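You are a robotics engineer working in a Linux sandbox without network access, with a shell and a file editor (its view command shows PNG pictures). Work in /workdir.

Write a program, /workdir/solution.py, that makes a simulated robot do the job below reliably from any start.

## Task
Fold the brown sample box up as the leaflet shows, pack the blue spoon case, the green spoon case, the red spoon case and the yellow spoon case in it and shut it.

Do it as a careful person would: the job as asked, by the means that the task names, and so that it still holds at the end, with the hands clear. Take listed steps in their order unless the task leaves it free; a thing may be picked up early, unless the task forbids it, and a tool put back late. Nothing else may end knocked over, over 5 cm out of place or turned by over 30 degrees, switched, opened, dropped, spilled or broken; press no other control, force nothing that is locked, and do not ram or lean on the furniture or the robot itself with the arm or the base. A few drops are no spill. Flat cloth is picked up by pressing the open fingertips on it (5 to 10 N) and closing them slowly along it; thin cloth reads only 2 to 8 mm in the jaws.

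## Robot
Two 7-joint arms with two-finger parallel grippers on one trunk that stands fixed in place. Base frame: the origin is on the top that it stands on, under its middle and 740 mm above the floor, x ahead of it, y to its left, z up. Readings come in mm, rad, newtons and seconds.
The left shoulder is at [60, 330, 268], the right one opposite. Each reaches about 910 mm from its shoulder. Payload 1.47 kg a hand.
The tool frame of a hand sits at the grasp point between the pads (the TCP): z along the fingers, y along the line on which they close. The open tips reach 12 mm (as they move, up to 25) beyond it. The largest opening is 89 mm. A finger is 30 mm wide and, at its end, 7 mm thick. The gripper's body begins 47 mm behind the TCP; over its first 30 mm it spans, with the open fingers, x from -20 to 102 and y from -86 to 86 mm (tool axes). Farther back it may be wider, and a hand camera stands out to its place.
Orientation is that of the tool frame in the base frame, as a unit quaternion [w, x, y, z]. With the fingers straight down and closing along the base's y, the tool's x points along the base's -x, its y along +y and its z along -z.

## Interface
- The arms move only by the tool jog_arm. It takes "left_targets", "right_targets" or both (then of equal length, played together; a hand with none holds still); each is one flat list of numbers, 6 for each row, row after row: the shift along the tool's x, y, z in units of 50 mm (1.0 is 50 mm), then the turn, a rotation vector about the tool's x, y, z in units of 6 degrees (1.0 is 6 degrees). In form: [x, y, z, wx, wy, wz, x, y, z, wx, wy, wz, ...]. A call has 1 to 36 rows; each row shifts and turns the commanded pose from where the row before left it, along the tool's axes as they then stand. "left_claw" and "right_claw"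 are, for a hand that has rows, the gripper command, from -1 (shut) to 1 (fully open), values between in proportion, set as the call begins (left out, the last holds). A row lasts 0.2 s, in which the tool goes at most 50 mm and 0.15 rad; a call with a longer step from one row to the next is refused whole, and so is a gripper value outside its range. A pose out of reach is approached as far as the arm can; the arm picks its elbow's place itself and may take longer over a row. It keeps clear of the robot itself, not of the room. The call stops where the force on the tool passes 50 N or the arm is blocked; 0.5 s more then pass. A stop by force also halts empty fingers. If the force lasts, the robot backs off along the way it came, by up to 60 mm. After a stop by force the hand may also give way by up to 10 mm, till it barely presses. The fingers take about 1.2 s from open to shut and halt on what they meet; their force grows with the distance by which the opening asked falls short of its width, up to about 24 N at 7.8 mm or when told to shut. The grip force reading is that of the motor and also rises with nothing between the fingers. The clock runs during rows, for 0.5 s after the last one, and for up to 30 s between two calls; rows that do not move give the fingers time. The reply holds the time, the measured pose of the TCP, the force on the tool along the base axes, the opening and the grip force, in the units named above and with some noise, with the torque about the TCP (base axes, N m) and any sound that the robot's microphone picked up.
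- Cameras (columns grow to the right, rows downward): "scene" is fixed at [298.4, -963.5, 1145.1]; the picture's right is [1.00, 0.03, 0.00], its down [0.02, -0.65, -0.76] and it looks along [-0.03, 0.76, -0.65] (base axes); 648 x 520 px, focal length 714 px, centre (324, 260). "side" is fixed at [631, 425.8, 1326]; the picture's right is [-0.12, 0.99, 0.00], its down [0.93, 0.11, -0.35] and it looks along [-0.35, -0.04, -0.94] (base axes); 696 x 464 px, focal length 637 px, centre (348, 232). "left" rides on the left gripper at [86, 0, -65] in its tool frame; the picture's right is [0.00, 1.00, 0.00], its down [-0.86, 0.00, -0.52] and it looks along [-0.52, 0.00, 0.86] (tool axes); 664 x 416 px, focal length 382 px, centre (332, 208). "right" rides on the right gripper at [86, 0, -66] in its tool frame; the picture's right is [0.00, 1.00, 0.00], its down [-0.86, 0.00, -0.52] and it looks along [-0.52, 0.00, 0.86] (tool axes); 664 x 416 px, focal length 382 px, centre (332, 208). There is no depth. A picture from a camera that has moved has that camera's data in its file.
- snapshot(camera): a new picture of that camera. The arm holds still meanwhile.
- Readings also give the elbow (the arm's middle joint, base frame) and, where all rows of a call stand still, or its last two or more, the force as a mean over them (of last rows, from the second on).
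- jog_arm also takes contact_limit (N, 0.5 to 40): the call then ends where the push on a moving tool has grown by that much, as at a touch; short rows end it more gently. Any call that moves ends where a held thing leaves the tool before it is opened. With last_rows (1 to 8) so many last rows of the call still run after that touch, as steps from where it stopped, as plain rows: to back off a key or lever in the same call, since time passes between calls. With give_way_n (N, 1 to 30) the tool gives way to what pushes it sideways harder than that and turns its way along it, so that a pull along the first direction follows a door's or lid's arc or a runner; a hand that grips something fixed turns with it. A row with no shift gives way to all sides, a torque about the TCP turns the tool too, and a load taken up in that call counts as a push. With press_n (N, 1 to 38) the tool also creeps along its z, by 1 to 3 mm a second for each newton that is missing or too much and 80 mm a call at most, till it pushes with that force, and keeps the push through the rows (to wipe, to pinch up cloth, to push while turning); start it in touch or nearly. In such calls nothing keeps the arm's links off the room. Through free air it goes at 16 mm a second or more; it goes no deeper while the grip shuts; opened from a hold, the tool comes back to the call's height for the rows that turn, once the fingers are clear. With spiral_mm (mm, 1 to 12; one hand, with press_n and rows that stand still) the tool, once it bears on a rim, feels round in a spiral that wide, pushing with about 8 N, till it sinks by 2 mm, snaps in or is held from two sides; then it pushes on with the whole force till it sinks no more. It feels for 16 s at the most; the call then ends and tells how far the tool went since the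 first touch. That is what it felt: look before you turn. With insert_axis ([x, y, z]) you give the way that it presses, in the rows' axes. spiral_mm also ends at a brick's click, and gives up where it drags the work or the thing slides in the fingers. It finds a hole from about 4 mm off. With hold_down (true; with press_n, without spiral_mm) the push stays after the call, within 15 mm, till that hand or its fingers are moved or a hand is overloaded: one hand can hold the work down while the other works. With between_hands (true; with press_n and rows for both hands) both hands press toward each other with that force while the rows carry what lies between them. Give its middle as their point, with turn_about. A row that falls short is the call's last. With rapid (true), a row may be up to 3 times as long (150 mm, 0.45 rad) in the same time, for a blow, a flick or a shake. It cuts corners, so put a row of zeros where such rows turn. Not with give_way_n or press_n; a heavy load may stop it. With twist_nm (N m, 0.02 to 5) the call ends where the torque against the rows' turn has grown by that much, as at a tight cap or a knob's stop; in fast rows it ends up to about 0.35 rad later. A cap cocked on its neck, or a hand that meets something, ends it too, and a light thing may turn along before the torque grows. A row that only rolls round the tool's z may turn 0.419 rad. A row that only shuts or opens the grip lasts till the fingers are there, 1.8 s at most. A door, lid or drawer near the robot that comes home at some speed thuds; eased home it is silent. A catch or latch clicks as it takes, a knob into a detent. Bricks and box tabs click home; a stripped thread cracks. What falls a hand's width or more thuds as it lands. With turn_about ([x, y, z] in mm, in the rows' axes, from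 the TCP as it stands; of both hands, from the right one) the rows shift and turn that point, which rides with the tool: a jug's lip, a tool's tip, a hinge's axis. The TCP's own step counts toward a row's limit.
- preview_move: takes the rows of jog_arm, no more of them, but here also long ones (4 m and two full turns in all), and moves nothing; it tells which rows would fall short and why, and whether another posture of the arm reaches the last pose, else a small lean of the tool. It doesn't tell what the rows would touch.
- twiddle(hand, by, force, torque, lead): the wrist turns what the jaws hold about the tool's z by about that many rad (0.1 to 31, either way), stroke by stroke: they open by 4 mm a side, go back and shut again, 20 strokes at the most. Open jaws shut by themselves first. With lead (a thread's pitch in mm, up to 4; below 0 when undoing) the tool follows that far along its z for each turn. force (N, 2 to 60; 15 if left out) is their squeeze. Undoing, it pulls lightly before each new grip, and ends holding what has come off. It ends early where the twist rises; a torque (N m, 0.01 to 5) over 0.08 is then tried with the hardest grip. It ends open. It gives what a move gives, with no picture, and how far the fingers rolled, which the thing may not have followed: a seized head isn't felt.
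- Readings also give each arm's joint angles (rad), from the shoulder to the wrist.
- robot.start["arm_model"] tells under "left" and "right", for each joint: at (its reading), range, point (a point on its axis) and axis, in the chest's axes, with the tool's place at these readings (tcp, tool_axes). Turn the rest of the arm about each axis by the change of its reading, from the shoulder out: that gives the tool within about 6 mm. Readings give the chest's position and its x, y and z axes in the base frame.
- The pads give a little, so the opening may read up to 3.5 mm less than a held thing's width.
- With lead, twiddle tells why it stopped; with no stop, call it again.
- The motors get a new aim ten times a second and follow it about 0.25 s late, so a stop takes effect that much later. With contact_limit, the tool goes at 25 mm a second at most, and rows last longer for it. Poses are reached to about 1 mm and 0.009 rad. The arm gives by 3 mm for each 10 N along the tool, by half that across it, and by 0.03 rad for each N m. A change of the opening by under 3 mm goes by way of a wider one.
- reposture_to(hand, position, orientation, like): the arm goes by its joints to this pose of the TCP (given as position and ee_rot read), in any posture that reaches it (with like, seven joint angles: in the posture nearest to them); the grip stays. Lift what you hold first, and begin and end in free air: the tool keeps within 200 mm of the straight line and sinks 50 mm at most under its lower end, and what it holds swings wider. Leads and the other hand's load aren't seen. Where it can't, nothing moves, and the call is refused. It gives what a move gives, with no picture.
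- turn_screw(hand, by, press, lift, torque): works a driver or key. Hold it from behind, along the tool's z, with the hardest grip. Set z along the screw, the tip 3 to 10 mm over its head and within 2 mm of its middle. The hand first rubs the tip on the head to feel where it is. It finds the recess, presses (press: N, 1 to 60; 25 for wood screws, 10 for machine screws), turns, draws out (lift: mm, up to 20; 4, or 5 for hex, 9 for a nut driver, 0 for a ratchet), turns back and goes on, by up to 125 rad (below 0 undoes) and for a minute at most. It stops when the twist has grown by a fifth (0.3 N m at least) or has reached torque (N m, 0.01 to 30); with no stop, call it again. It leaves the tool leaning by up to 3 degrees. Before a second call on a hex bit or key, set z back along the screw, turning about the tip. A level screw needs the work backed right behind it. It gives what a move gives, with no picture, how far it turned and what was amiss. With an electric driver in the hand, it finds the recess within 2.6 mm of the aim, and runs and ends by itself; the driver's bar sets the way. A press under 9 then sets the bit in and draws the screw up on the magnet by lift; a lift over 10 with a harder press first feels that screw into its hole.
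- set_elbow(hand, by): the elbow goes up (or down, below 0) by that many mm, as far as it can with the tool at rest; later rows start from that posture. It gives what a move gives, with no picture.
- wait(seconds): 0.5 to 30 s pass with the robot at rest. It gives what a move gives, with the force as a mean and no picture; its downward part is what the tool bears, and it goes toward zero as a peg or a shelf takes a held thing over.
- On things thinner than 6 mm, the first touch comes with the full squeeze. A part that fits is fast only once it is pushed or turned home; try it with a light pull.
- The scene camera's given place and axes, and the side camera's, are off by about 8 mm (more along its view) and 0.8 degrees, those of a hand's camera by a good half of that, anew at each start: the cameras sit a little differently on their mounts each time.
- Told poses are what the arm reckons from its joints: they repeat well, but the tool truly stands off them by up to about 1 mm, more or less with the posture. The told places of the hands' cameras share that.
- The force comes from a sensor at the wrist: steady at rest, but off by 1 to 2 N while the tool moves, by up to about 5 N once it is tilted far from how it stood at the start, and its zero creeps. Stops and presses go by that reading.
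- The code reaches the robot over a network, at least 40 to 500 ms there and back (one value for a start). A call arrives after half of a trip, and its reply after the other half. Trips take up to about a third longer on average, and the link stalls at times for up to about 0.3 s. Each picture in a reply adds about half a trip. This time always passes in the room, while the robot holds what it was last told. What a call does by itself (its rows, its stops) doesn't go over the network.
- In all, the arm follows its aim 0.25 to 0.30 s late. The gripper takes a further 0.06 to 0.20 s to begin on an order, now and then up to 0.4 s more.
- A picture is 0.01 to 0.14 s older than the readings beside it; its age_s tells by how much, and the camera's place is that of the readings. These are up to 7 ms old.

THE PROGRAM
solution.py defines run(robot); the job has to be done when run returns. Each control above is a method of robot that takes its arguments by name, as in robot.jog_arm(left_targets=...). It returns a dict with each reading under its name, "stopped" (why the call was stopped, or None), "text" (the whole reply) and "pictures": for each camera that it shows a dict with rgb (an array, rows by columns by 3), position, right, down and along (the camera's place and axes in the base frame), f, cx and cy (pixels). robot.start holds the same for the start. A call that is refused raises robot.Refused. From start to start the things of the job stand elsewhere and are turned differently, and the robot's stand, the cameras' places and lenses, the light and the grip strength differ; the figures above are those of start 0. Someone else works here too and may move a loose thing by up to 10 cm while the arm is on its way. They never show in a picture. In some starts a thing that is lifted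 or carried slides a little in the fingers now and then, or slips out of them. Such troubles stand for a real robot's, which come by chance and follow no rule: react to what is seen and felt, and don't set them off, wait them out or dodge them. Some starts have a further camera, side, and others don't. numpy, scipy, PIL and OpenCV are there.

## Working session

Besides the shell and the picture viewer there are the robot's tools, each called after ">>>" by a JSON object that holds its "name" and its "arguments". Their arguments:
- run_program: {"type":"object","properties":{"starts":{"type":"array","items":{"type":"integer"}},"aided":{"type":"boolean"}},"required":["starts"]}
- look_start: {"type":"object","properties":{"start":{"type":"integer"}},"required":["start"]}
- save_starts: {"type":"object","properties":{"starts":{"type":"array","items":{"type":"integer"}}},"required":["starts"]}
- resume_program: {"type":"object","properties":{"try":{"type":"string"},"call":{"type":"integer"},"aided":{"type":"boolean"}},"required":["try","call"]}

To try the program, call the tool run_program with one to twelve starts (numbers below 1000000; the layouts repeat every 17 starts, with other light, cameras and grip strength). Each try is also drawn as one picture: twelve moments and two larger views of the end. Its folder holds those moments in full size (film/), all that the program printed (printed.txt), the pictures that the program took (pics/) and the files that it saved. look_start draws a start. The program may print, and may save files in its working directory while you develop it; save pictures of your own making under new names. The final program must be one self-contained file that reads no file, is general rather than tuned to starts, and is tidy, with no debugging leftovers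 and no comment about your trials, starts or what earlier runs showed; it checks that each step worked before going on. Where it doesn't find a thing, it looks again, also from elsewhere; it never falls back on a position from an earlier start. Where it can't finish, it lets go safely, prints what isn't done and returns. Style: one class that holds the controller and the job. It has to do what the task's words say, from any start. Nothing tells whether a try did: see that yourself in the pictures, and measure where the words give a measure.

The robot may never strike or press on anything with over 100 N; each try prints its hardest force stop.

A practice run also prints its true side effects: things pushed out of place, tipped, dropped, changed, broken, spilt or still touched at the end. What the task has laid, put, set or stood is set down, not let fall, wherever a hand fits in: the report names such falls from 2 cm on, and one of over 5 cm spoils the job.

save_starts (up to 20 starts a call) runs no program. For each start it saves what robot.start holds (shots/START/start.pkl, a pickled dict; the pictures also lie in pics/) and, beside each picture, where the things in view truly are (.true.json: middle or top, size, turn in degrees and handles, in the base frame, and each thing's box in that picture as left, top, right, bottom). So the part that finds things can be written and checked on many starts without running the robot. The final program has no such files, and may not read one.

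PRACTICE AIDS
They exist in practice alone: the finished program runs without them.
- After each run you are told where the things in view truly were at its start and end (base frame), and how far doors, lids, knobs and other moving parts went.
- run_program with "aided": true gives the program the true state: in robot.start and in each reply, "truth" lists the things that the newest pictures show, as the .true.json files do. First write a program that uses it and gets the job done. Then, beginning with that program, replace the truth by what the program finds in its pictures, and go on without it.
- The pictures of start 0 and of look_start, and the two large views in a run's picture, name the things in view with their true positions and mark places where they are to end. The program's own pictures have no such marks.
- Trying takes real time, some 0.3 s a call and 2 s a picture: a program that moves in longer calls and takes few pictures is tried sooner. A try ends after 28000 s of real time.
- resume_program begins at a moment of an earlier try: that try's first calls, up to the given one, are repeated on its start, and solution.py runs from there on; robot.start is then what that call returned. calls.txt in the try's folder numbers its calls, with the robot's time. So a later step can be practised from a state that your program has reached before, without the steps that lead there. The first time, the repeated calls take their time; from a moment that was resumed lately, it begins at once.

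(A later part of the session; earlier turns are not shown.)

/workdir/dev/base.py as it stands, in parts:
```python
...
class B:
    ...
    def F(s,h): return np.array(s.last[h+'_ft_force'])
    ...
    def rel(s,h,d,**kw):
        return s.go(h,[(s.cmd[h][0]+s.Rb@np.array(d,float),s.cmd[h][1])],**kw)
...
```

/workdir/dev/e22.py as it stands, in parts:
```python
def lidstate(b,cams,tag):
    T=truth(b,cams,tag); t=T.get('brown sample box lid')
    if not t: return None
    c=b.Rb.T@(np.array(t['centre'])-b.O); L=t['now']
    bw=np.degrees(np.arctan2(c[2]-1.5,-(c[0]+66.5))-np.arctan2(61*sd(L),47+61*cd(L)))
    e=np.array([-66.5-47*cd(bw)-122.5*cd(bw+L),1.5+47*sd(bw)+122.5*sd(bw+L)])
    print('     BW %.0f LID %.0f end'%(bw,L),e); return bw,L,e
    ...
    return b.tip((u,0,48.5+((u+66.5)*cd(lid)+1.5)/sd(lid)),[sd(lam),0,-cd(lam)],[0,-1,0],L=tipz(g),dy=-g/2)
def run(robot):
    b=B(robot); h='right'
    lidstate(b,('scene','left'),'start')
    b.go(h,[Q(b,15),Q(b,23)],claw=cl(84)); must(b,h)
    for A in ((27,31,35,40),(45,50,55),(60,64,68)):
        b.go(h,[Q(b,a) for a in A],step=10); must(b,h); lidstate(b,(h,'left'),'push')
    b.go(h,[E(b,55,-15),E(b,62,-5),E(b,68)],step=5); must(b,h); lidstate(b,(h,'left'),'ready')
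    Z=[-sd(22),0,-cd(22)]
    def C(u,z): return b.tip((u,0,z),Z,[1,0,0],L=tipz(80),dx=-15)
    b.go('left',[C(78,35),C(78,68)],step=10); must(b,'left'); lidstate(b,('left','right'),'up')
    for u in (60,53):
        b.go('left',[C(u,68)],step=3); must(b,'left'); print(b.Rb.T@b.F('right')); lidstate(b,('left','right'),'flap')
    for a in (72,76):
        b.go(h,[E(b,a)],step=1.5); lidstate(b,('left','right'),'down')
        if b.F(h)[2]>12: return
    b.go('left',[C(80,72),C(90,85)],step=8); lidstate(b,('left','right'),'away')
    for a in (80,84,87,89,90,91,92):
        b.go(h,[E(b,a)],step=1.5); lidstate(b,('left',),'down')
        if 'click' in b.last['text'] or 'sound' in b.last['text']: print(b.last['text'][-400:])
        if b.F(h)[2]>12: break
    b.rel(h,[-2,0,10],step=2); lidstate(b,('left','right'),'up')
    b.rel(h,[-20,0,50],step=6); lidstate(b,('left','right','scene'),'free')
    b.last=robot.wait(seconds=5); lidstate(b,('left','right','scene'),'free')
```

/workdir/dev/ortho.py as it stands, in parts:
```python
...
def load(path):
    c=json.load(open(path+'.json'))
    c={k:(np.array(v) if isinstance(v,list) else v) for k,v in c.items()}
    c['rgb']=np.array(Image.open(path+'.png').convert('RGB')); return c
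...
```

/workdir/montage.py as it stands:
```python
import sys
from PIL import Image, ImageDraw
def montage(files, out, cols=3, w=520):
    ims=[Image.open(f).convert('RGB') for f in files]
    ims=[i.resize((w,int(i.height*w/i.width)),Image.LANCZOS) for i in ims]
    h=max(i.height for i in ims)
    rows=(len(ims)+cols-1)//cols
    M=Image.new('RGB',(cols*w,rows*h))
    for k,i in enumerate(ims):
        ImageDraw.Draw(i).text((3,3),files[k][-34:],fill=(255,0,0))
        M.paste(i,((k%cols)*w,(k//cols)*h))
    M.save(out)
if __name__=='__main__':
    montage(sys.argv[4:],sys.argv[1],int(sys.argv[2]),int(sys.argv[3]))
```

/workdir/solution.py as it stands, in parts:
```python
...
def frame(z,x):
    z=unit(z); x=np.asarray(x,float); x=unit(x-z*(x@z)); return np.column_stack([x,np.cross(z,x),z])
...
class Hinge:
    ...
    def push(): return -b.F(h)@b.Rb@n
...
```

```bash
cd /workdir; head -n 34 runs/037_start10/printed.txt | cut -c1-150; ls v pics | head -60; ls runs/037_start10/pics | tail -n 30 | tr '\n' ' '
```

```text
  T start [272.0, -15.0, 2.0] -163.0 tilt 0 WT=81 FW=90 IW=98 FL=80 RS=89 LS=89 RBE=82 LBE=81 LID=24 BW=24
     BW 24 LID 24 end [-190.6  112.5]
r [-236.4   -0.6   69.8] err [-1.  -0.6 -0.4] F [0. 0. 0.] gap 84.0 H-1 
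r [-166.8   -0.4  110.2] err [-0.9 -0.4 -0.4] F [-0.7 -0.2  0.4] gap 84.0 H-0 
  T push [271.0, -15.0, 2.0] -163.0 tilt 0 WT=81 FW=90 IW=98 LID=37 FL=80 LW=86 RW=86 BW=45 RS=89 LS=89
     BW 45 LID 37 end [-116.9  155.9]
r [-115.9   -0.9  109.2] err [-1.2 -0.9 -0.5] F [-1.1  0.1  1.4] gap 84.4 H-0 
  T push [271.0, -15.0, 2.0] -163.0 tilt 0 WT=81 FW=90 IW=98 LID=49 FL=80 BW=59 LW=86 RW=86 LBE=87 RBE=87
     BW 59 LID 49 end [-53.2 158.2]
r [-73.7  -0.7  94.4] err [-1.1 -0.7  0.1] F [-0.4 -0.2  1.7] gap 84.4 H-0 
  T push [271.0, -15.0, 2.0] -163.0 tilt 0 WT=81 FW=90 IW=98 LID=54 BW=78 LBE=88 RBE=88 FL=80 LW=86 RW=86
     BW 78 LID 54 end [  5.2 138.7]
r [-40.8  -0.7  69.2] err [-0.6 -0.7 -0.8] F [-1.3  0.6  1.3] gap 84.4 H-0 
  T ready [271.0, -15.0, 2.0] -163.0 tilt 0 WT=81 FW=90 LID=66 IW=98 FL=80 BW=90 LBE=90 RBE=90 LW=87 RW=87
     BW 91 LID 66 end [46.7 96.7]
l [97.9 -0.5 76.6] err [ 0.1 -0.5 -0.6] F [ 1.1  0.3 -0.3] gap 80.0 H2 
  T up [270.0, -11.0, 2.0] -163.0 tilt 0 LID=66 FL=80 WT=81 BW=90 FW=90 IW=98 LBE=90 RBE=90 LW=87 RW=87
     BW 90 LID 66 end [45.9 98. ]
l [80.3  0.3 77.3] err [0.4 0.3 0.1] F [ 1.2  0.5 -0.5] gap 80.0 H2 
[-0.2  0.1  1.7]
  T flap [270.0, -11.0, 2.0] -163.0 tilt 0 FL=91 WT=81 LID=66 BW=90 FW=90 IW=98 LBE=90 RBE=90 LW=87 RW=87
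     BW 90 LID 66 end [45.9 98. ]
l [72.7 -0.  76.6] err [-0.2 -0.  -0.6] F [ 1.9  0.6 -0.6] gap 80.0 H2 
[-0.8  0.1  1.8]
  T flap [270.0, -11.0, 2.0] -163.0 tilt 0 FL=104 WT=81 LID=66 BW=90 FW=90 IW=98 LBE=90 RBE=90 LW=87 RW=87
     BW 90 LID 66 end [45.3 98.8]
r [-40.3  -0.4  64.4] err [-0.1 -0.4 -0.1] F [-1.4 -0.   2.9] gap 84.8 H-1 
  T down [270.0, -11.0, 2.0] -163.0 tilt 0 FL=106 WT=81 LID=70 BW=90 FW=90 IW=98 LBE=90 RBE=90 LW=87 RW=87
     BW 91 LID 70 end [49.5 89.1]
r [-40.1  -0.6  60. ] err [ 0.  -0.6  0.9] F [-1.7  0.7  4.3] gap 84.8 H-2 
  T down [270.0, -11.0, 2.0] -163.0 tilt 0 FL=107 WT=81 LID=74 BW=90 FW=90 IW=98 LBE=90 RBE=90 LW=87 RW=87
     BW 90 LID 74 end [51.3 82.6]
l [110.2   0.5  95.1] err [0.3 0.5 0.9] F [ 0.9  0.6 -0.7] gap 80.0 H2 
  T away [270.0, -11.0, 2.0] -163.0 tilt 0 LID=74 BW=90 FL=98 WT=81 LBE=90 RBE=90 FW=90 IW=98 LW=87 RW=87
pics:

v:
m1.png
m2.png
508_left.json 508_left.png 510_left.json 510_left.png 513_left.json 513_left.png 515_left.json 515_left.png 517_left.json 517_left.png 519_left.json 519_left.png 521_left.json 521_left.png 523_left.json 523_left.png 524_right.json 524_right.png 526_left.json 526_left.png 527_right.json 527_right.png 528_scene.json 528_scene.png 530_left.json 530_left.png 531_right.json 531_right.png 532_scene.json 532_scene.png 
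```

View /workdir/runs/037_start10/film.png

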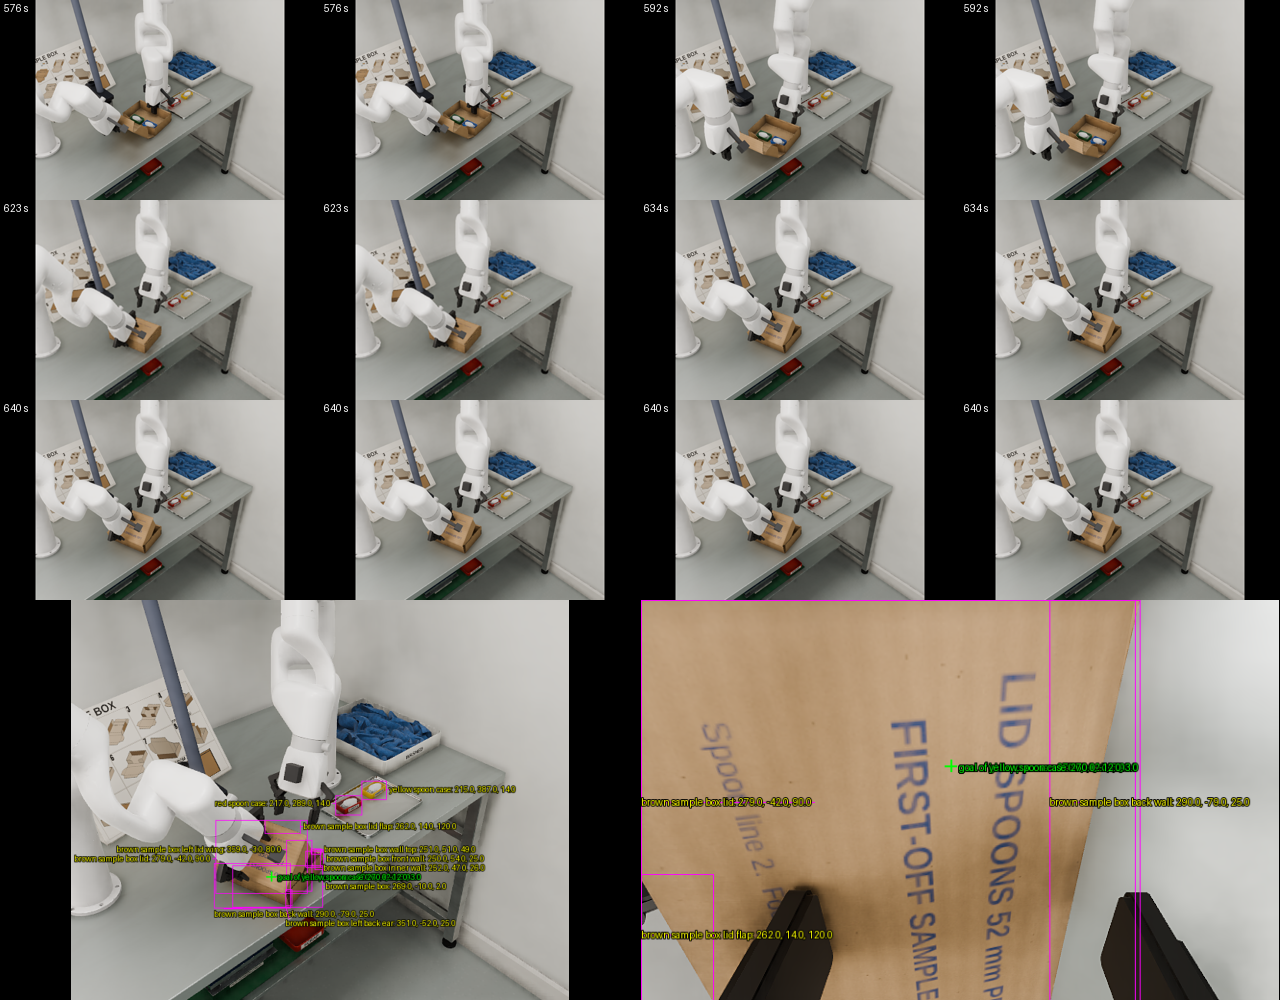

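```bash
cd /workdir; tail -n 16 runs/037_start10/calls.txt | tr '\n' ';'; python - <<'EOF'
s=open('dev/e22.py').read()
s=s[:s.index('def run(robot)')]
s+='''def run(robot):
    b=B(robot); h='right'
    lidstate(b,('scene','left'),'start')
    for i in range(8):
        b.rel(h,[0,0,-1],step=.5); lidstate(b,('left',),'down')
        print([l for l in b.last['text'].split('\\n') if not l.startswith(('left','right','chest','time','stops'))])
        if b.F(h)[2]>15: break
    b.last=robot.wait(seconds=5)
    b.rel(h,[-2,0,15],step=2); lidstate(b,('left','right'),'up')
    b.rel(h,[-10,0,20],step=6); lidstate(b,('left','right','scene'),'free')
'''
open('dev/e23.py','w').write(s)
EOF
cat dev/base.py dev/ops.py dev/e23.py > solution.py
```

```text
458 626.0 s snapshot;459 627.0 s jog_arm;460 627.1 s snapshot;461 628.1 s jog_arm;462 628.2 s snapshot;463 630.2 s jog_arm;464 630.4 s snapshot;465 630.6 s snapshot;466 633.2 s jog_arm;467 633.4 s snapshot;468 633.6 s snapshot;469 633.9 s snapshot;470 639.6 s wait;471 639.8 s snapshot;472 640.0 s snapshot;473 640.3 s snapshot;
```

>>> {"name": "resume_program", "arguments": {"try": "037_start10", "call": 462, "aided": true}}

```text
start 10: the program ran to its end; ended at 651 s after 26 calls; force stops 0; side effects: none; picture: runs/038_start10/film.png
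truly, at the start (base frame, mm): brown sample box middle [240.0, 2.0, 2.0], turned 112.0 degrees; blue spoon case middle [291.0, 291.0, 14.0], turned 94.0 degrees; brown sample box inside top [239.0, 2.0, 3.0], turned 112.0 degrees; green spoon case middle [289.0, 389.0, 14.0], turned 89.0 degrees; red spoon case middle [217.0, 289.0, 14.0], turned 87.0 degrees; yellow spoon case middle [215.0, 387.0, 14.0], turned 93.0 degrees; blue t-shirt middle [19.0, 601.0, 22.0], its own corners (two of the hem, then the upper outer ends) [[-140.0, 710.0, 40.0], [130.0, 701.0, 34.0], [176.0, 578.0, 20.0], [-119.0, 555.0, 36.0]], the middle of its top edge [54.0, 476.0, 44.0], 23% lying open; laundry basket middle [15.0, 600.0, 25.0], turned 90.0 degrees; brown sample box inner wall middle [374.0, 55.0, 2.0], turned to -0.0 degrees (shut 90.0, open 0.0); brown sample box wall top middle [349.0, 46.0, 2.0], turned to -0.0 degrees (shut 90.0, open 0.0); brown sample box left front ear middle [369.0, -70.0, 2.0], turned to -0.0 degrees (shut 90.0, open 0.0); brown sample box front wall middle [324.0, 36.0, 2.0], turned to -0.0 degrees (shut 90.0, open 0.0); brown sample box left side middle [283.0, -105.0, 2.0], turned to 0.0 degrees (shut 90.0, open 0.0); brown sample box right front ear middle [284.0, 143.0, 2.0], turned to -0.0 degrees (shut 90.0, open 0.0); steel tray middle [253.0, 339.0, 6.0], turned 91.0 degrees; brown sample box right side middle [198.0, 109.0, 2.0], turned to 0.0 degrees (shut 90.0, open 0.0)
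truly, at the end (base frame, mm): brown sample box middle [270.0, -11.0, 2.0], turned -163.0 degrees; red spoon case middle [217.0, 289.0, 14.0], turned 87.0 degrees; yellow spoon case middle [215.0, 387.0, 14.0], turned 93.0 degrees; brown sample box back wall middle [290.0, -76.0, 25.0], turned to 87.1 degrees (shut 90.0, open 0.0); brown sample box lid middle [272.0, -18.0, 51.0], turned to 90.6 degrees (shut 90.0, open 0.0); brown sample box wall top middle [251.0, 50.0, 49.0], turned to 80.9 degrees (shut 90.0, open 0.0); brown sample box lid flap middle [254.0, 42.0, 34.0], turned to 88.7 degrees (shut 90.0, open 0.0); brown sample box front wall middle [251.0, 53.0, 25.0], turned to 89.5 degrees (shut 90.0, open 0.0); brown sample box inner wall middle [253.0, 46.0, 26.0], turned to 98.1 degrees (shut 90.0, open 0.0); brown sample box left front ear middle [311.0, 68.0, 25.0], turned to 89.6 degrees (shut 90.0, open 0.0); brown sample box right lid wing middle [187.0, -40.0, 34.0], turned to 87.7 degrees (shut 90.0, open 0.0); brown sample box left lid wing middle [355.0, 11.0, 34.0], turned to 87.7 degrees (shut 90.0, open 0.0); brown sample box right side middle [182.0, -38.0, 25.0], turned to 89.5 degrees (shut 90.0, open 0.0); brown sample box left side middle [358.0, 16.0, 25.0], turned to 89.5 degrees (shut 90.0, open 0.0); steel tray middle [253.0, 339.0, 6.0], turned 91.0 degrees; box leaflet middle [-199.0, -42.0, 133.0], turned 101.0 degrees
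truly, parts that move: brown sample box inner wall turns from 90 (shut) to 0 (open) degrees: -0 at the start, -0 to 98.2 on the way, 98.1 at the end; brown sample box wall top turns from 90 (shut) to 0 (open) degrees: -0 at the start, -0 to 80.9 on the way, 80.9 at the end; brown sample box left front ear turns from 90 (shut) to 0 (open) degrees: -0 at the start, -0 to 89.9 on the way, 89.6 at the end; brown sample box front wall turns from 90 (shut) to 0 (open) degrees: -0 at the start, -0 to 89.5 on the way, 89.5 at the end; brown sample box left side turns from 90 (shut) to 0 (open) degrees: 0 at the start, 0 to 89.5 on the way, 89.5 at the end; brown sample box right front ear turns from 90 (shut) to 0 (open) degrees: -0 at the start, -0 to -0 on the way, -0 at the end; brown sample box right side turns from 90 (shut) to 0 (open) degrees: 0 at the start, 0 to 89.5 on the way, 89.5 at the end; brown sample box lid flap turns from 90 (shut) to 0 (open) degrees: 80.2 at the start, 80.2 to 106.9 on the way, 88.7 at the end
  T start [270.0, -11.0, 2.0] -163.0 tilt 0 BW=90 LID=90 WT=81 FW=90 IW=98 FL=90 LW=88 RW=88 LS=89 RS=89 LFE=90
     BW 91 LID 90 end [56.7 46.5]
r [-40.1  -0.2  39. ] err [ 0.1 -0.   0.6] F [0.1 0.5 2.8] gap 84.4 H-0 
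  T down [270.0, -11.0, 2.0] -163.0 tilt 0 BW=90 LID=90 WT=81 FW=90 IW=98 FL=90 LW=88 RW=88 LS=89 RS=89 LFE=90
     BW 91 LID 90 end [56.6 46.3]
[]
r [-40.1  -0.2  37.8] err [ 0.1 -0.   0.4] F [-0.   0.5  2.9] gap 84.4 H-0 
  T down [270.0, -11.0, 2.0] -163.0 tilt 0 BW=90 LID=91 WT=81 FW=90 IW=98 FL=89 LW=88 RW=88 LS=89 RS=89 LFE=90
     BW 91 LID 91 end [56.6 44.4]
[]
r [-40.   -0.4  36.8] err [ 0.2 -0.3  0.4] F [0.2 0.6 2.7] gap 84.8 H-0 
  T down [270.0, -11.0, 2.0] -163.0 tilt 0 BW=90 LID=92 WT=81 FW=90 IW=98 FL=88 LW=88 RW=88 LS=89 RS=89 LFE=90
     BW 91 LID 92 end [56.6 42.5]
[]
r [-40.   -0.2  36. ] err [ 0.2 -0.1  0.6] F [-0.1  0.9  3.7] gap 84.4 H-0 
  T down [270.0, -11.0, 2.0] -163.0 tilt 0 BW=90 LID=93 WT=81 FW=90 IW=98 FL=88 LW=88 RW=88 LS=90 RS=90 LFE=90
     BW 91 LID 93 end [56.6 40.5]
[]
r [-40.1  -0.2  35.5] err [ 0.1 -0.   1.1] F [-1.2  1.8  6.9] gap 85.2 H-0 
  T down [270.0, -11.0, 2.0] -163.0 tilt 0 BW=90 LID=93 WT=81 FW=90 IW=98 FL=88 LW=88 RW=88 LS=90 RS=90 LFE=90
     BW 91 LID 93 end [56.6 40.5]
[]
r [-40.3  -0.3  35.3] err [-0.1 -0.2  1.9] F [0.1 0.5 7.2] gap 85.2 H-0 
  T down [270.0, -11.0, 2.0] -163.0 tilt 0 BW=90 LID=93 WT=81 FW=90 IW=98 FL=88 LW=88 RW=88 LS=90 RS=90 LFE=90
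     BW 91 LID 93 end [56.6 40.5]
[]
r [-40.4  -0.3  34.9] err [-0.2 -0.2  2.5] F [-0.6  1.4  9.8] gap 86.0 H-0 
  T down [270.0, -11.0, 2.0] -163.0 tilt 0 BW=90 LID=93 WT=81 FW=90 IW=98 FL=88 LW=88 RW=88 LS=90 RS=90 LFE=90
     BW 91 LID 93 end [56.5 40.5]
[]
r [-40.6  -0.2  34.3] err [-0.4 -0.1  2.9] F [-1.2  2.5 13. ] gap 86.8 H-0 
  T down [270.0, -11.0, 2.0] -163.0 tilt 0 BW=90 LID=93 WT=81 FW=90 IW=98 FL=87 LW=88 RW=88 LS=90 RS=90 LFE=90
     BW 91 LID 93 end [56.5 40.5]
[]
r [-43.2  -0.4  45.7] err [-1.  -0.2 -0.7] F [ 0.3 -0.2  0.4] gap 84.0 H-0 
  T up [270.0, -11.0, 2.0] -163.0 tilt 0 BW=87 LID=91 WT=81 FL=89 FW=90 IW=98 LW=88 RW=88 LS=90 RS=90 LFE=90
     BW 87 LID 91 end [53.7 52.8]
r [-53.2   0.6  65.3] err [-1.   0.7 -1.1] F [-0.1 -0.2  0.4] gap 84.0 H-0 
  T free [270.0, -11.0, 2.0] -163.0 tilt 0 BW=87 LID=91 WT=81 FL=89 FW=90 IW=98 LFE=90 RW=88 LW=88 RS=90 LS=90
     BW 87 LID 91 end [53.7 52.8]
```

```bash
cd /workdir; cat dev/ortho.py; python - <<'EOF'
import pickle,json,glob,numpy as np
np.set_printoptions(precision=2,suppress=True,linewidth=200)
for i in range(17):
    s=pickle.load(open(f'shots/{i}/start.pkl','rb'))
    print(i,[round(x) for x in s['left_position']],np.array(s['left_ee_rot']),[round(x) for x in s['right_position']],np.array(s['right_ee_rot']),list(s['pictures']))
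    T={}
    for f in glob.glob(f'shots/{i}/**/*.true.json',recursive=True):
        j=json.load(open(f)); j=j if isinstance(j,list) else j.get('things',j)
        for t in j: T[t['name']]=t
    print('    ',[(n[:12],[round(x) for x in t.get('centre',[])],t.get('yaw'),[round(x) for x in t.get('size',[])]) for n,t in T.items() if 'sample box' not in n and 'case' not in n and 'shirt' not in n])
print(s.keys()); print({k:(v if k!='rgb' else v.shape) for k,v in s['pictures']['left'].items()})
EOF
```

```text
import numpy as np, cv2, json, pickle
from PIL import Image
def load(path):
    c=json.load(open(path+'.json'))
    c={k:(np.array(v) if isinstance(v,list) else v) for k,v in c.items()}
    c['rgb']=np.array(Image.open(path+'.png').convert('RGB')); return c
def proj(c,P):
    d=np.asarray(P,float)-c['position']; z=d@c['along']
    return np.stack([c['cx']+c['f']*(d@c['right'])/z, c['cy']+c['f']*(d@c['down'])/z],-1), z
def ortho(c,x0,x1,y0,y1,res,z=0):
    # rows: x decreasing; cols: y decreasing
    X,Y=np.meshgrid(np.arange(x1,x0,-res),np.arange(y1,y0,-res),indexing='ij')
    uv,d=proj(c,np.stack([X,Y,X*0+z],-1)); uv[d<=0]=-10
    return cv2.remap(c['rgb'],(uv[...,0]-.5).astype('f'),(uv[...,1]-.5).astype('f'),cv2.INTER_CUBIC)
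if __name__=='__main__':
    T=[]
    for s in range(17):
        a=load(f'shots/{s}/pics/000_scene'); 
        o=ortho(a,-400,800,-900,900,4)
        for x in range(-400,801,200): cv2.line(o,(0,(800-x)//4),(450,(800-x)//4),(255,255,0) if x==0 else (120,120,120),1)
        for y in range(-800,801,200): cv2.line(o,((900-y)//4,0),((900-y)//4,300),(255,255,0) if y==0 else (120,120,120),1)
        for y in (330,-330): cv2.circle(o,((900-y)//4,(800-60)//4),16,(255,0,0),1)
        cv2.putText(o,str(s),(5,25),0,0.9,(255,0,0),2)
        T.append(o)
    T+= [T[0]*0]*3
    Image.fromarray(np.vstack([np.hstack(T[i:i+4]) for i in range(0,20,4)])).save('v/m1.png')
0 [68, 731, 343] [ 0. -0.  1.  0.] [386, 66, 286] [0. 0. 1. 0.] ['scene', 'right', 'left', 'side']
     [('laundry bask', [15, 700, 25], 90.0, [265, 330, 50])]
1 [69, 730, 342] [0. 0. 1. 0.] [463, 2, 298] [0. 0. 1. 0.] ['scene', 'right', 'left', 'side']
     [('laundry bask', [15, 750, 25], 90.0, [265, 330, 50]), ('steel tray', [292, 566, 6], 85.0, [220, 170, 12])]
2 [387, -64, 298] [ 0. -0.  1. -0.] [369, -493, 342] [-0. -0.  1. -0.] ['scene', 'right', 'left', 'side']
     [('box leaflet', [589, -83, 133], -46.0, [420, 193, 265]), ('steel tray', [490, -537, 6], -117.0, [220, 170, 12])]
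3 [398, 421, 265] [0. 0. 1. 0.] [458, 69, 253] [0. 0. 1. 0.] ['scene', 'right', 'left', 'side']
     [('steel tray', [219, 277, 6], 86.0, [220, 170, 12])]
4 [66, 624, 260] [ 0.  0.  1. -0.] [385, 72, 324] [0. 0. 1. 0.] ['scene', 'right', 'left', 'side']
     [('laundry bask', [-35, 650, 25], 90.0, [265, 330, 50]), ('steel tray', [217, 373, 6], 86.0, [220, 170, 12])]
5 [399, 511, 270] [0. 0. 1. 0.] [460, 49, 273] [-0.  0.  1.  0.] ['scene', 'right', 'left', 'side']
     [('steel tray', [223, 280, 6], 95.0, [220, 170, 12])]
6 [399, 504, 295] [0. 0. 1. 0.] [390, 39, 302] [0. 0. 1. 0.] ['scene', 'right', 'left', 'side']
     [('steel tray', [251, 280, 6], -162.0, [220, 170, 12])]
7 [371, 403, 314] [0. 0. 1. 0.] [463, 2, 301] [0. 0. 1. 0.] ['scene', 'right', 'left', 'side']
     [('steel tray', [238, 271, 6], 87.0, [220, 170, 12])]
8 [455, -82, 241] [-0. -0.  1. -0.] [68, -730, 326] [ 0.  0.  1. -0.] ['scene', 'right', 'left', 'side']
     [('box leaflet', [492, -116, 133], -74.0, [420, 193, 265]), ('laundry bask', [285, -750, 25], -90.0, [265, 330, 50]), ('steel tray', [155, -503, 6], -3.0, [220, 170, 12])]
9 [386, -67, 322] [-0. -0.  1.  0.] [68, -730, 248] [-0. -0.  1.  0.] ['scene', 'right', 'left', 'side']
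     [('box leaflet', [502, -120, 133], -89.0, [420, 193, 265]), ('laundry bask', [285, -750, 25], -90.0, [265, 330, 50]), ('steel tray', [212, -478, 6], 174.0, [220, 170, 12])]
10 [66, 624, 254] [0. 0. 1. 0.] [463, 8, 341] [0. 0. 1. 0.] ['scene', 'right', 'left', 'side']
     [('laundry bask', [15, 600, 25], 90.0, [265, 330, 50]), ('steel tray', [253, 339, 6], 91.0, [220, 170, 12])]
11 [67, 624, 343] [0. 0. 1. 0.] [463, 15, 244] [0. 0. 1. 0.] ['scene', 'right', 'left', 'side']
     [('laundry bask', [15, 600, 25], 90.0, [265, 330, 50])]
12 [449, 114, 255] [ 0. -0.  1.  0.] [424, -184, 312] [-0.  0.  1.  0.] ['scene', 'right', 'left', 'side']
     [('box leaflet', [559, 183, 133], -82.0, [420, 193, 265]), ('steel tray', [243, -127, 6], -99.0, [220, 170, 12])]
13 [66, 624, 318] [0. 0. 1. 0.] [463, 11, 333] [0. 0. 1. 0.] ['scene', 'right', 'left', 'side']
     [('laundry bask', [-35, 650, 25], 90.0, [265, 330, 50]), ('steel tray', [255, 441, 6], -90.0, [220, 170, 12])]
14 [68, 730, 241] [0. 0. 1. 0.] [463, 11, 317] [0. 0. 1. 0.] ['scene', 'right', 'left', 'side']
     [('laundry bask', [15, 850, 25], 90.0, [265, 330, 50]), ('steel tray', [115, 568, 6], 88.0, [220, 170, 12])]
15 [434, 160, 234] [0. 0. 1. 0.] [398, -237, 273] [ 0. -0.  1.  0.] ['scene', 'right', 'left', 'side']
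     [('box leaflet', [548, 224, 133], -88.0, [420, 193, 265]), ('laundry bask', [335, -400, 25], -90.0, [265, 330, 50])]
16 [287, 437, 272] [0. 0. 1. 0.] [386, 67, 330] [-0.  0.  1.  0.] ['scene', 'right', 'left', 'side']
     [('steel tray', [293, 439, 6], -85.0, [220, 170, 12])]
dict_keys(['stopped', 'text', 'time_s', 'left_position', 'left_ee_rot', 'left_ft_force', 'left_torque', 'left_finger_gap', 'left_grip_force', 'left_joint angles', 'left_elbow', 'right_position', 'right_ee_rot', 'right_ft_force', 'right_torque', 'right_finger_gap', 'right_grip_force', 'right_joint angles', 'right_elbow', 'chest position', 'chest axes', 'pictures', 'arm_model'])
{'position': array([201.6, 436.9, 338.2]), 'right': array([0., 1., 0.]), 'down': array([ 0.85, -0.  ,  0.52]), 'along': array([ 0.52,  0.  , -0.85]), 'f': 381.6, 'cx': 332.0, 'cy': 208.0, 'age_s': 0.02, 'rgb': (416, 664, 3)}
```

```bash
cd /workdir; python montage.py v/a.png 6 330 $(for i in $(seq 0 16); do ls shots/$i/pics/*scene.png; done)
```

```text
(no output)
```

View /workdir/v/a.png

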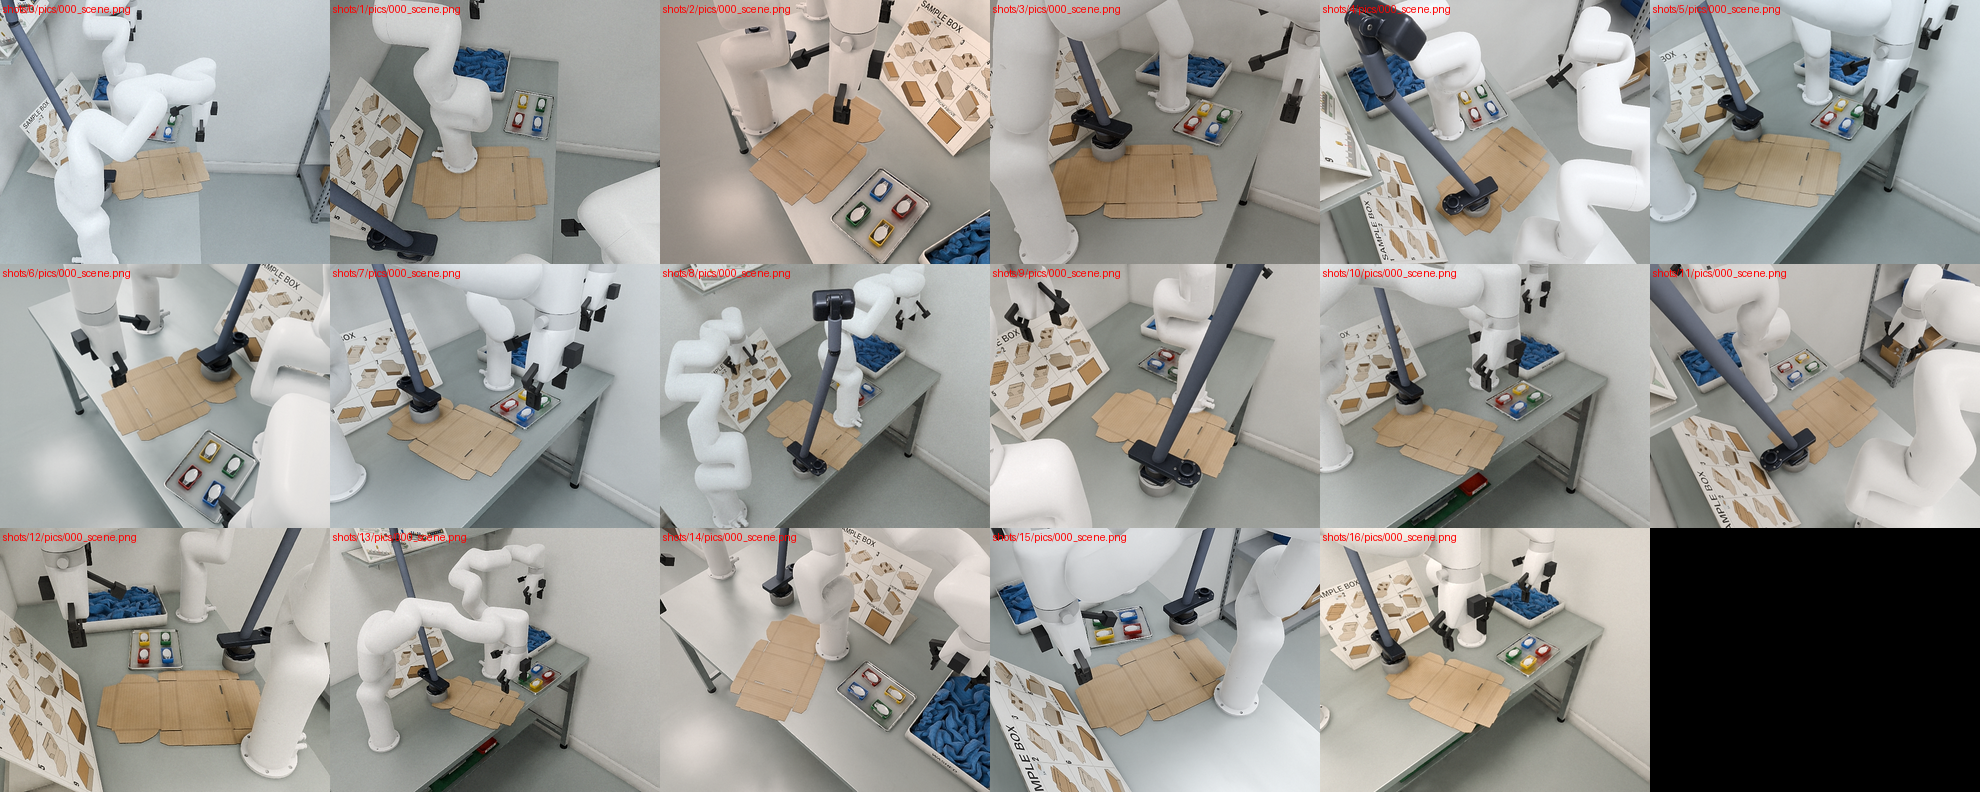

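```bash
mkdir -p /workdir/src; cd /workdir; cat > src/a_head.py <<'EOF'
"""Fold the sample box, pack the four spoon cases and shut the lid.

Lengths are in mm and angles in degrees.  The box frame has its origin under the middle of the
box's floor, u toward the front wall, v to the left of u and z up.  A pose is (TCP, tool axes).
"""
import itertools

import cv2
import numpy as np
from scipy import ndimage
from scipy.optimize import least_squares
from scipy.spatial import ConvexHull, cKDTree
from scipy.spatial.transform import Rotation

HANDS = ('left', 'right')
OTHER = {'left': 'right', 'right': 'left'}
U, V, UP = np.eye(3)

# The arm: links, and the wrist's place behind and beside the TCP.
UPPER_ARM, FOREARM, FOREARM_KINK, WRIST_BACK, WRIST_ASIDE = 297.7, 351.2, 12.7, 247.0, 76.0
FOOT_RADIUS = 66.0
POLE_RADIUS, POLE_FOOT_RADIUS, POLE_FOOT_TOP = 45.0, 85.0, 100.0
# The hand as balls in the tool frame: x, y, z, radius, and the share of the opening added to y.
HAND = np.array([[0, s * y, z, r, s * k] for s in (1, -1) for y, z, r, k in
                 ((3, 11, 13, .5), (5, -10, 16, .5), (22, -40, 23, .42), (13, -78, 38, 0), (13, -112, 38, 0))]
                + [[-40, 0, -102, 25, 0], [52, 0, -108, 20, 0], [92, 0, -82, 27, 0],
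                   [0, 0, -158, 43, 0], [0, 0, -203, 45, 0], [0, 0, -247, 48, 0]], float)
CAMERA_PLACE, CAMERA_TILT = np.array([86.0, 0.0, -65.0]), 31.2
FULL_GAP = 88.8
EOF
cat > src/b_util.py <<'EOF'


def sin(angle):
    return np.sin(np.radians(angle))


def cos(angle):
    return np.cos(np.radians(angle))


def wrap(angle, period=360.0):
    return (angle + period / 2) % period - period / 2


def unit(vector):
    vector = np.asarray(vector, float)
    return vector / np.maximum(np.linalg.norm(vector, axis=-1, keepdims=True), 1e-9)


def dot(a, b):
    return (a * b).sum(-1)


def bearing(vector):
    return np.degrees(np.arctan2(vector[..., 1], vector[..., 0]))


def heading(angle):
    return np.array([cos(angle), sin(angle), 0.0])


def yaw(angle):
    c, s = cos(angle), sin(angle)
    return np.array([[c, -s, 0], [s, c, 0], [0, 0, 1]])


def axes(fingers, camera):
    """Tool axes from the way the fingers point and the side that the camera is on."""
    z = unit(fingers)
    x = unit(camera - z * np.dot(camera, z))
    return np.column_stack([x, np.cross(z, x), z])


def leaning(toward, angle):
    """The way the fingers point when the hand's body leans toward a level direction."""
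    return -np.asarray(toward, float) * sin(angle) - UP * cos(angle)


def finger_reach(gap):
    """How far the fingertips stand beyond the TCP at an opening."""
    return np.sqrt(55.0 ** 2 - (gap / 2 - 9.6) ** 2) - 29.85


def tip_pose(point, fingers, camera, gap=0.0):
    """The pose that puts the middle between the fingertips at a point."""
    turn = axes(fingers, camera)
    return np.asarray(point, float) - turn[:, 2] * finger_reach(gap), turn


def raised(pose, by):
    return pose[0] + UP * by, pose[1]


def placed(place, pose):
    """A pose given in the box frame, in the base frame, for a box at place = (x, y, angle)."""
    turn = yaw(place[2])
    return turn @ pose[0] + [place[0], place[1], 0], turn @ pose[1]


def spread(place, points):
    """Points given in the box frame, in the base frame."""
    return np.asarray(points, float) @ yaw(place[2]).T + [place[0], place[1], 0]


def stack(poses):
    return np.array([pose[0] for pose in poses]), np.array([pose[1] for pose in poses])
EOF
cat > src/c_motion.py <<'EOF'

    # ------------------------------------------------------------------ moving the arms

    def pose(self, hand):
        w, x, y, z = self.last[hand + '_ee_rot']
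        return np.array(self.last[hand + '_position'], float), Rotation.from_quat([x, y, z, w]).as_matrix()

    def gap(self, hand):
        return self.last[hand + '_finger_gap']

    def force(self, hand):
        """The force on the tool since it was last tared, in the base frame."""
        return np.array(self.last[hand + '_ft_force'], float) - self.zero[hand]

    def tare(self, hand):
        self.zero[hand] = np.array(self.last[hand + '_ft_force'], float)

    def rows(self, hand, poses, step):
        """Rows that lead the commanded pose through these poses."""
        point, turn = self.aim[hand]
        rows = []
        for goal, goal_turn in poses:
            twist = Rotation.from_matrix(turn.T @ goal_turn).as_rotvec()
            count = max(1, int(np.ceil(max(np.linalg.norm(goal - point) / step, np.linalg.norm(twist) / .14))))
            part = Rotation.from_rotvec(twist / count).as_matrix()
            for _ in range(count):
                rows.append([*(turn.T @ (goal - point) / count / 50), *(np.degrees(twist) / count / 6)])
                turn = turn @ part
            point, turn = goal, goal_turn
        return rows

    def jog(self, paths, step=45.0, gaps=None, rest=0, slack=6.0, limit=None):
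        """Move hands through lists of poses; a hand without any keeps its aim, and so its push."""
        rows = {hand: self.rows(hand, paths.get(hand, ()), step) for hand in HANDS}
        count = max(map(len, rows.values())) + rest
        extra = {hand + '_claw': float(np.clip(2 * gap / FULL_GAP - 1, -1, 1)) for hand, gap in (gaps or {}).items()}
        if limit:
            extra['contact_limit'] = limit
        for first in range(0, count, 36):
            span = range(first, min(count, first + 36))
            targets = {hand + '_targets': [float(x) for i in span for x in (own[i] if i < len(own) else [0] * 6)]
                       for hand, own in rows.items()}
            self.last = self.robot.jog_arm(**targets, **extra)
            if self.last['stopped']:
                self.aim = {hand: self.pose(hand) for hand in HANDS}
                raise RuntimeError('the move ended early: %s' % self.last['stopped'])
        for hand, path in paths.items():
            self.aim[hand] = path[-1]
            short = np.linalg.norm(self.pose(hand)[0] - path[-1][0])
            if short > slack:
                self.aim[hand] = self.pose(hand)
                raise RuntimeError('the %s hand stayed %.0f mm short of its aim' % (hand, short))

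    def go(self, hand, poses, gap=None, **options):
        self.jog({hand: list(poses)}, gaps=None if gap is None else {hand: gap}, **options)

    def shift(self, hand, by, **options):
        self.go(hand, [(self.aim[hand][0] + by, self.aim[hand][1])], **options)

    def grip(self, hand, gap):
        self.go(hand, [self.aim[hand]], gap=gap, rest=2, slack=12)

    # ------------------------------------------------------------------ reach and clearance

    def posture(self, hand, points, turns):
        """Wrist, elbow, the last joint's angle and the margin of reach for stacked poses."""
        shoulder = self.shoulder[hand]
        fingers = turns[:, :, 2]
        back = points - fingers * WRIST_BACK
        outward = unit((back - shoulder) * [1, 1, 0])
        aside = unit(outward - fingers * dot(outward, fingers)[:, None])
        for _ in range(4):
            wrist = back - aside * WRIST_ASIDE
            span = np.linalg.norm(wrist - shoulder, axis=1)
            level = unit((wrist - shoulder) * [1, 1, 0])
            corner = (UPPER_ARM ** 2 + span ** 2 - FOREARM ** 2) / (2 * UPPER_ARM * span)
            rise = np.arcsin((wrist - shoulder)[:, 2] / span) + np.arccos(np.clip(corner, -1, 1))
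            elbow = shoulder + UPPER_ARM * (level * np.cos(rise)[:, None] + UP * np.sin(rise)[:, None])
            fall = np.arctan2((wrist - elbow)[:, 2], dot(wrist - elbow, level)) - np.radians(FOREARM_KINK)
            forearm = level * np.cos(fall)[:, None] + UP * np.sin(fall)[:, None]
            across = forearm - fingers * dot(forearm, fingers)[:, None]
            bend = dot(across, aside)
            aside = unit(aside + .7 * unit(across) * np.sign(bend)[:, None])
        roll = np.degrees(np.arctan2(dot(aside, turns[:, :, 1]), dot(aside, turns[:, :, 0])))
        margin = np.min([span - 160, 632 - span, 2 * (168 - abs(roll)), 250 * (bend - .12),
                         dot(wrist - shoulder, outward) - 60], axis=0)
        return wrist, elbow, roll, margin

    def body(self, hand, poses, gap):
        """The arm as balls for each pose (hand first), and the margin of reach at each."""
        points, turns = stack(poses)
        wrist, elbow, _, margin = self.posture(hand, points, turns)
        local = HAND[:, :3] + np.outer(HAND[:, 4], V) * gap
        shoulder = self.shoulder[hand]
        links = [wrist + (elbow - wrist) * t for t in (0, .25, .5, .75, 1)] + [(elbow + shoulder) / 2]
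        centres = np.concatenate([points[:, None] + local @ turns.transpose(0, 2, 1), np.stack(links, 1)], 1)
        return centres, np.r_[HAND[:, 3], 62, 62, 62, 65, 75, 70], margin

    def room(self, hand, poses, gap=0.0):
        """For each pose, the least of the margin of reach and the clearance from all that is fixed."""
        centres, radii, margin = self.body(hand, poses, gap)
        count = len(HAND)
        pole = np.where(centres[..., 2] - radii < POLE_FOOT_TOP, POLE_FOOT_RADIUS, POLE_RADIUS)
        clear = [margin, (np.linalg.norm(centres[..., :2], axis=2) - pole - radii).min(1)]
        for shoulder in self.shoulder.values():
            off = np.linalg.norm(centres[:, :count, :2] - shoulder[:2], axis=2)
            clear.append((off - FOOT_RADIUS - radii[:count]).min(1))
        if self.solids is not None:
            off = self.solids.query(centres, distance_upper_bound=200)[0]
            clear.append((off - radii).min(1) - 5)
        return np.min(clear, axis=0)

    def apart(self, hand, poses, gap, other_poses, other_gap):
        """The clearance between the arms, for each of one's poses against each of the other's."""
        mine, radii, _ = self.body(hand, poses, gap)
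        theirs, _, _ = self.body(OTHER[hand], other_poses, other_gap)
        a, b = mine.reshape(-1, 3), theirs.reshape(-1, 3)
        square = dot(a, a)[:, None] + dot(b, b) - 2 * a @ b.T
        off = np.sqrt(np.maximum(square, 0)).reshape(len(mine), len(radii), len(theirs), len(radii))
        return (off - radii[:, None, None] - radii).min(axis=(1, 3))

    # ------------------------------------------------------------------ travelling

    def sweep(self, hand, start, goal, height, bulge):
        """A way up, round the arm's foot and down that keeps the last joint inside its range."""
        shoulder = self.shoulder[hand] * [1, 1, 0]
        ends = []
        for point, turn in (start, goal):
            top = np.r_[point[:2], max(point[2], height)]
            angle = bearing(top - turn[:, 2] * WRIST_BACK - shoulder)
            local = yaw(-angle) @ turn
            roll = self.posture(hand, top[None], turn[None])[2][0]
            spin = roll + wrap(bearing(self.upright(local)[:, 0]) - roll)
            ends.append(np.r_[angle, spin, yaw(-angle) @ (top - shoulder), local[:, 2]])
        change = ends[1] - ends[0]
        count = int(max(abs(change[0]) / 5, abs(change[0] + change[1]) / 7.5, np.linalg.norm(change[2:5]) / 35,
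                        np.linalg.norm(change[5:]) / .12, abs(bulge) / 12)) + 1
        way = []
        for t in np.linspace(0, 1, count + 1):
            now = ends[0] + change * t
            fingers = unit(now[5:])
            lean = Rotation.align_vectors([fingers], [-UP])[0].as_matrix()
            way.append((shoulder + yaw(now[0]) @ (now[2:5] + U * bulge * np.sin(np.pi * t)),
                        yaw(now[0]) @ lean @ axes(-UP, heading(now[1]))))
        return way + [goal]

    @staticmethod
    def upright(turn):
        """Tool axes with the lean taken out."""
        return Rotation.align_vectors([-UP], [turn[:, 2]])[0].as_matrix() @ turn

    def route(self, hand, start, goal, other):
        """A free way between two poses with the other arm at rest, or None."""
        gap, other_gap = self.gap(hand), self.gap(OTHER[hand])
        floor = min(0, self.room(hand, [start, goal], gap).min() - 3)
        near = min(12, self.apart(hand, [start, goal], gap, [other], other_gap).min() - 3)
        for extra, bulge in itertools.product((0, 70, 160, 260), (0, 50, -50, 110, -110, -200)):
            way = self.sweep(hand, start, goal, self.travel_height + extra, bulge)
            probe = way + [((a[0] + b[0]) / 2, a[1]) for a, b in ((start, way[0]), (way[-2], goal))]
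            if self.room(hand, probe, gap).min() >= floor and self.apart(hand, probe, gap, [other], other_gap).min() >= near:
                return way
        return None

    def rest_pose(self, hand):
        """Where an arm waits out of the other's way."""
        side = np.sign(self.shoulder[hand][1])
        poses = [(self.shoulder[hand] * [1, 1, 0] + heading(side * angle) * 250 + UP * height,
                  axes(-UP, heading(side * (angle + 60))))
                 for height in (230, 380) for angle in (15, 45, 0)]
        return poses[int(np.argmax(np.minimum(self.room(hand, poses, FULL_GAP), 25)))]

    def travel(self, goals):
        """Bring one or both hands to their poses through free air, the one giving way to the other."""
        rests = [(hand, self.rest_pose(hand)) for hand in HANDS]
        for before in ([], rests[:1], rests[1:], rests, rests[::-1]):
            for order in itertools.permutations(goals.items()):
                at, legs = dict(self.aim), []
                for hand, goal in before + list(order):
                    crowded = self.apart(hand, [goal], self.gap(hand), [at[OTHER[hand]]], self.gap(OTHER[hand]))
                    way = None if crowded[0, 0] < 0 else self.route(hand, at[hand], goal, at[OTHER[hand]])
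                    if way is None:
                        break
                    legs.append((hand, way))
                    at[hand] = goal
                else:
                    for hand, way in legs:
                        self.go(hand, way)
                    return
        raise RuntimeError('there is no free way for the arms')
EOF
cat > dev/s1.py <<'EOF'


class Job:
    def __init__(self, robot):
        self.robot, self.last = robot, robot.start
        self.shoulder = {h: np.array([60., 330. if h == 'left' else -330., 268.]) for h in HANDS}
        self.aim = {hand: self.pose(hand) for hand in HANDS}
        self.zero = {hand: np.zeros(3) for hand in HANDS}
        self.solids, self.travel_height = None, 380.0
EOF
cat > dev/s1run.py <<'EOF'

def look_pose(c,ang,tilt):
    h=heading(ang); R=axes(leaning(-h,tilt),h); return np.array(c,float)-R@CAMERA_PLACE,R
def run(robot):
    import pickle,time
    np.set_printoptions(precision=2,suppress=True,linewidth=200)
    j=Job(robot); P=[]; T={}
    def snap(h,tag):
        o=robot.snapshot(camera=h); p=dict(o['pictures'][h]); p.update(hand=h,tag=tag,pose={k:j.pose(k) for k in HANDS},elbow={k:j.last[k+'_elbow'] for k in HANDS},q={k:j.last[k+'_joint angles'] for k in HANDS},gap={k:j.gap(k) for k in HANDS}); P.append(p)
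        for t in o['truth']: T[t['name']]=t
        w,e,r,m=j.posture(h,*stack([j.pose(h)]))
        print(h,tag,'t',o['time_s'],'real',round(time.time())%10000,'elbow',e[0]-j.last[h+'_elbow'],'roll',r,m,np.array(j.last[h+'_joint angles']))
    try:
        j.jog({h:[(np.r_[j.aim[h][0][:2],400.],j.aim[h][1])] for h in HANDS},gaps={h:0 for h in HANDS})
        for y in (500,170):
            j.travel({h:look_pose((285,s*y,560),-90*s,CAMERA_TILT) for h,s in zip(HANDS,(1,-1))})
            for h in HANDS: snap(h,'a')
            j.jog({h:[(j.aim[h][0]-U*60,j.aim[h][1])] for h in HANDS})
            for h in HANDS: snap(h,'b')
        t=T['brown sample box']; c=np.array([*t['centre'][:2],0.])
        j.travel_height=330
        for h in HANDS:
            opts=[(a,look_pose(c+heading(a)*150+UP*z,a,0)) for z in (380,) for a in range(0,360,15)]
            room=j.room(h,[o[1] for o in opts]); ok=[o for o,r in zip(opts,room) if r>10]
            A,B=max(itertools.combinations(ok,2),key=lambda p:abs(wrap(p[0][0]-p[1][0])))
            for o in (A,B):
                j.travel({h:o[1]}); snap(h,'c')
    finally:
        pickle.dump((P,T),open('survey.pkl','wb'))
EOF
cat src/a_head.py src/b_util.py dev/s1.py src/c_motion.py dev/s1run.py > solution.py
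cat > dev/fake.py <<'EOF'
import numpy as np, pickle
from scipy.spatial.transform import Rotation as Rot
class Fake:
    class Refused(Exception): pass
    def __init__(s,n):
        s.start=pickle.load(open(f'shots/{n}/start.pkl','rb')); s.last=dict(s.start); s.t=0; s.n=n; s.P={}; s.calls=0
        for h in ('left','right'):
            w,x,y,z=s.start[h+'_ee_rot']; s.P[h]=[np.array(s.start[h+'_position'],float),Rot.from_quat([x,y,z,w]).as_matrix()]
    def jog_arm(s,**k):
        s.calls+=1
        for h in ('left','right'):
            r=np.array(k.get(h+'_targets',[])).reshape(-1,6); p,R=s.P[h]
            for a in r:
                assert np.linalg.norm(a[:3])<=1 and np.linalg.norm(np.radians(a[3:]*6))<=.15
                p=p+R@a[:3]*50; R=R@Rot.from_rotvec(np.radians(a[3:]*6)).as_matrix()
            s.P[h]=[p,R]; q=Rot.from_matrix(R).as_quat(); s.last=dict(s.last); s.last[h+'_position']=list(p); s.last[h+'_ee_rot']=[q[3],*q[:3]]
            if h+'_claw' in k: s.last[h+'_finger_gap']=(k[h+'_claw']+1)*44.4
        s.t+=len(r)*.2+.8; s.last['time_s']=s.t; return s.last
    def snapshot(s,camera):
        import json,glob
        T=[t for f in glob.glob(f'shots/{s.n}/pics/*.true.json') for t in json.load(open(f))]
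        return dict(s.last,truth=T)
EOF
python - <<'EOF'
import sys,time; sys.path.insert(0,'dev'); import fake,solution,io,contextlib
for n in range(17):
    f=fake.Fake(n); t=time.time()
    with contextlib.redirect_stdout(io.StringIO()) as o: solution.run(f)
    print(n,round(f.t),f.calls,round(time.time()-t,1),end=' | ')
print(o.getvalue())
EOF
rm -f survey.pkl
```

```text
Traceback (most recent call last):
  File "<stdin>", line 4, in <module>
  File "/workdir/solution.py", line 320, in run
    for h in HANDS: snap(h,'a')
                    ~~~~^^^^^^^
  File "/workdir/solution.py", line 313, in snap
    for t in o['truth']: T[t['name']]=t
                           ~^^^^^^^^
TypeError: string indices must be integers, not 'str'
```

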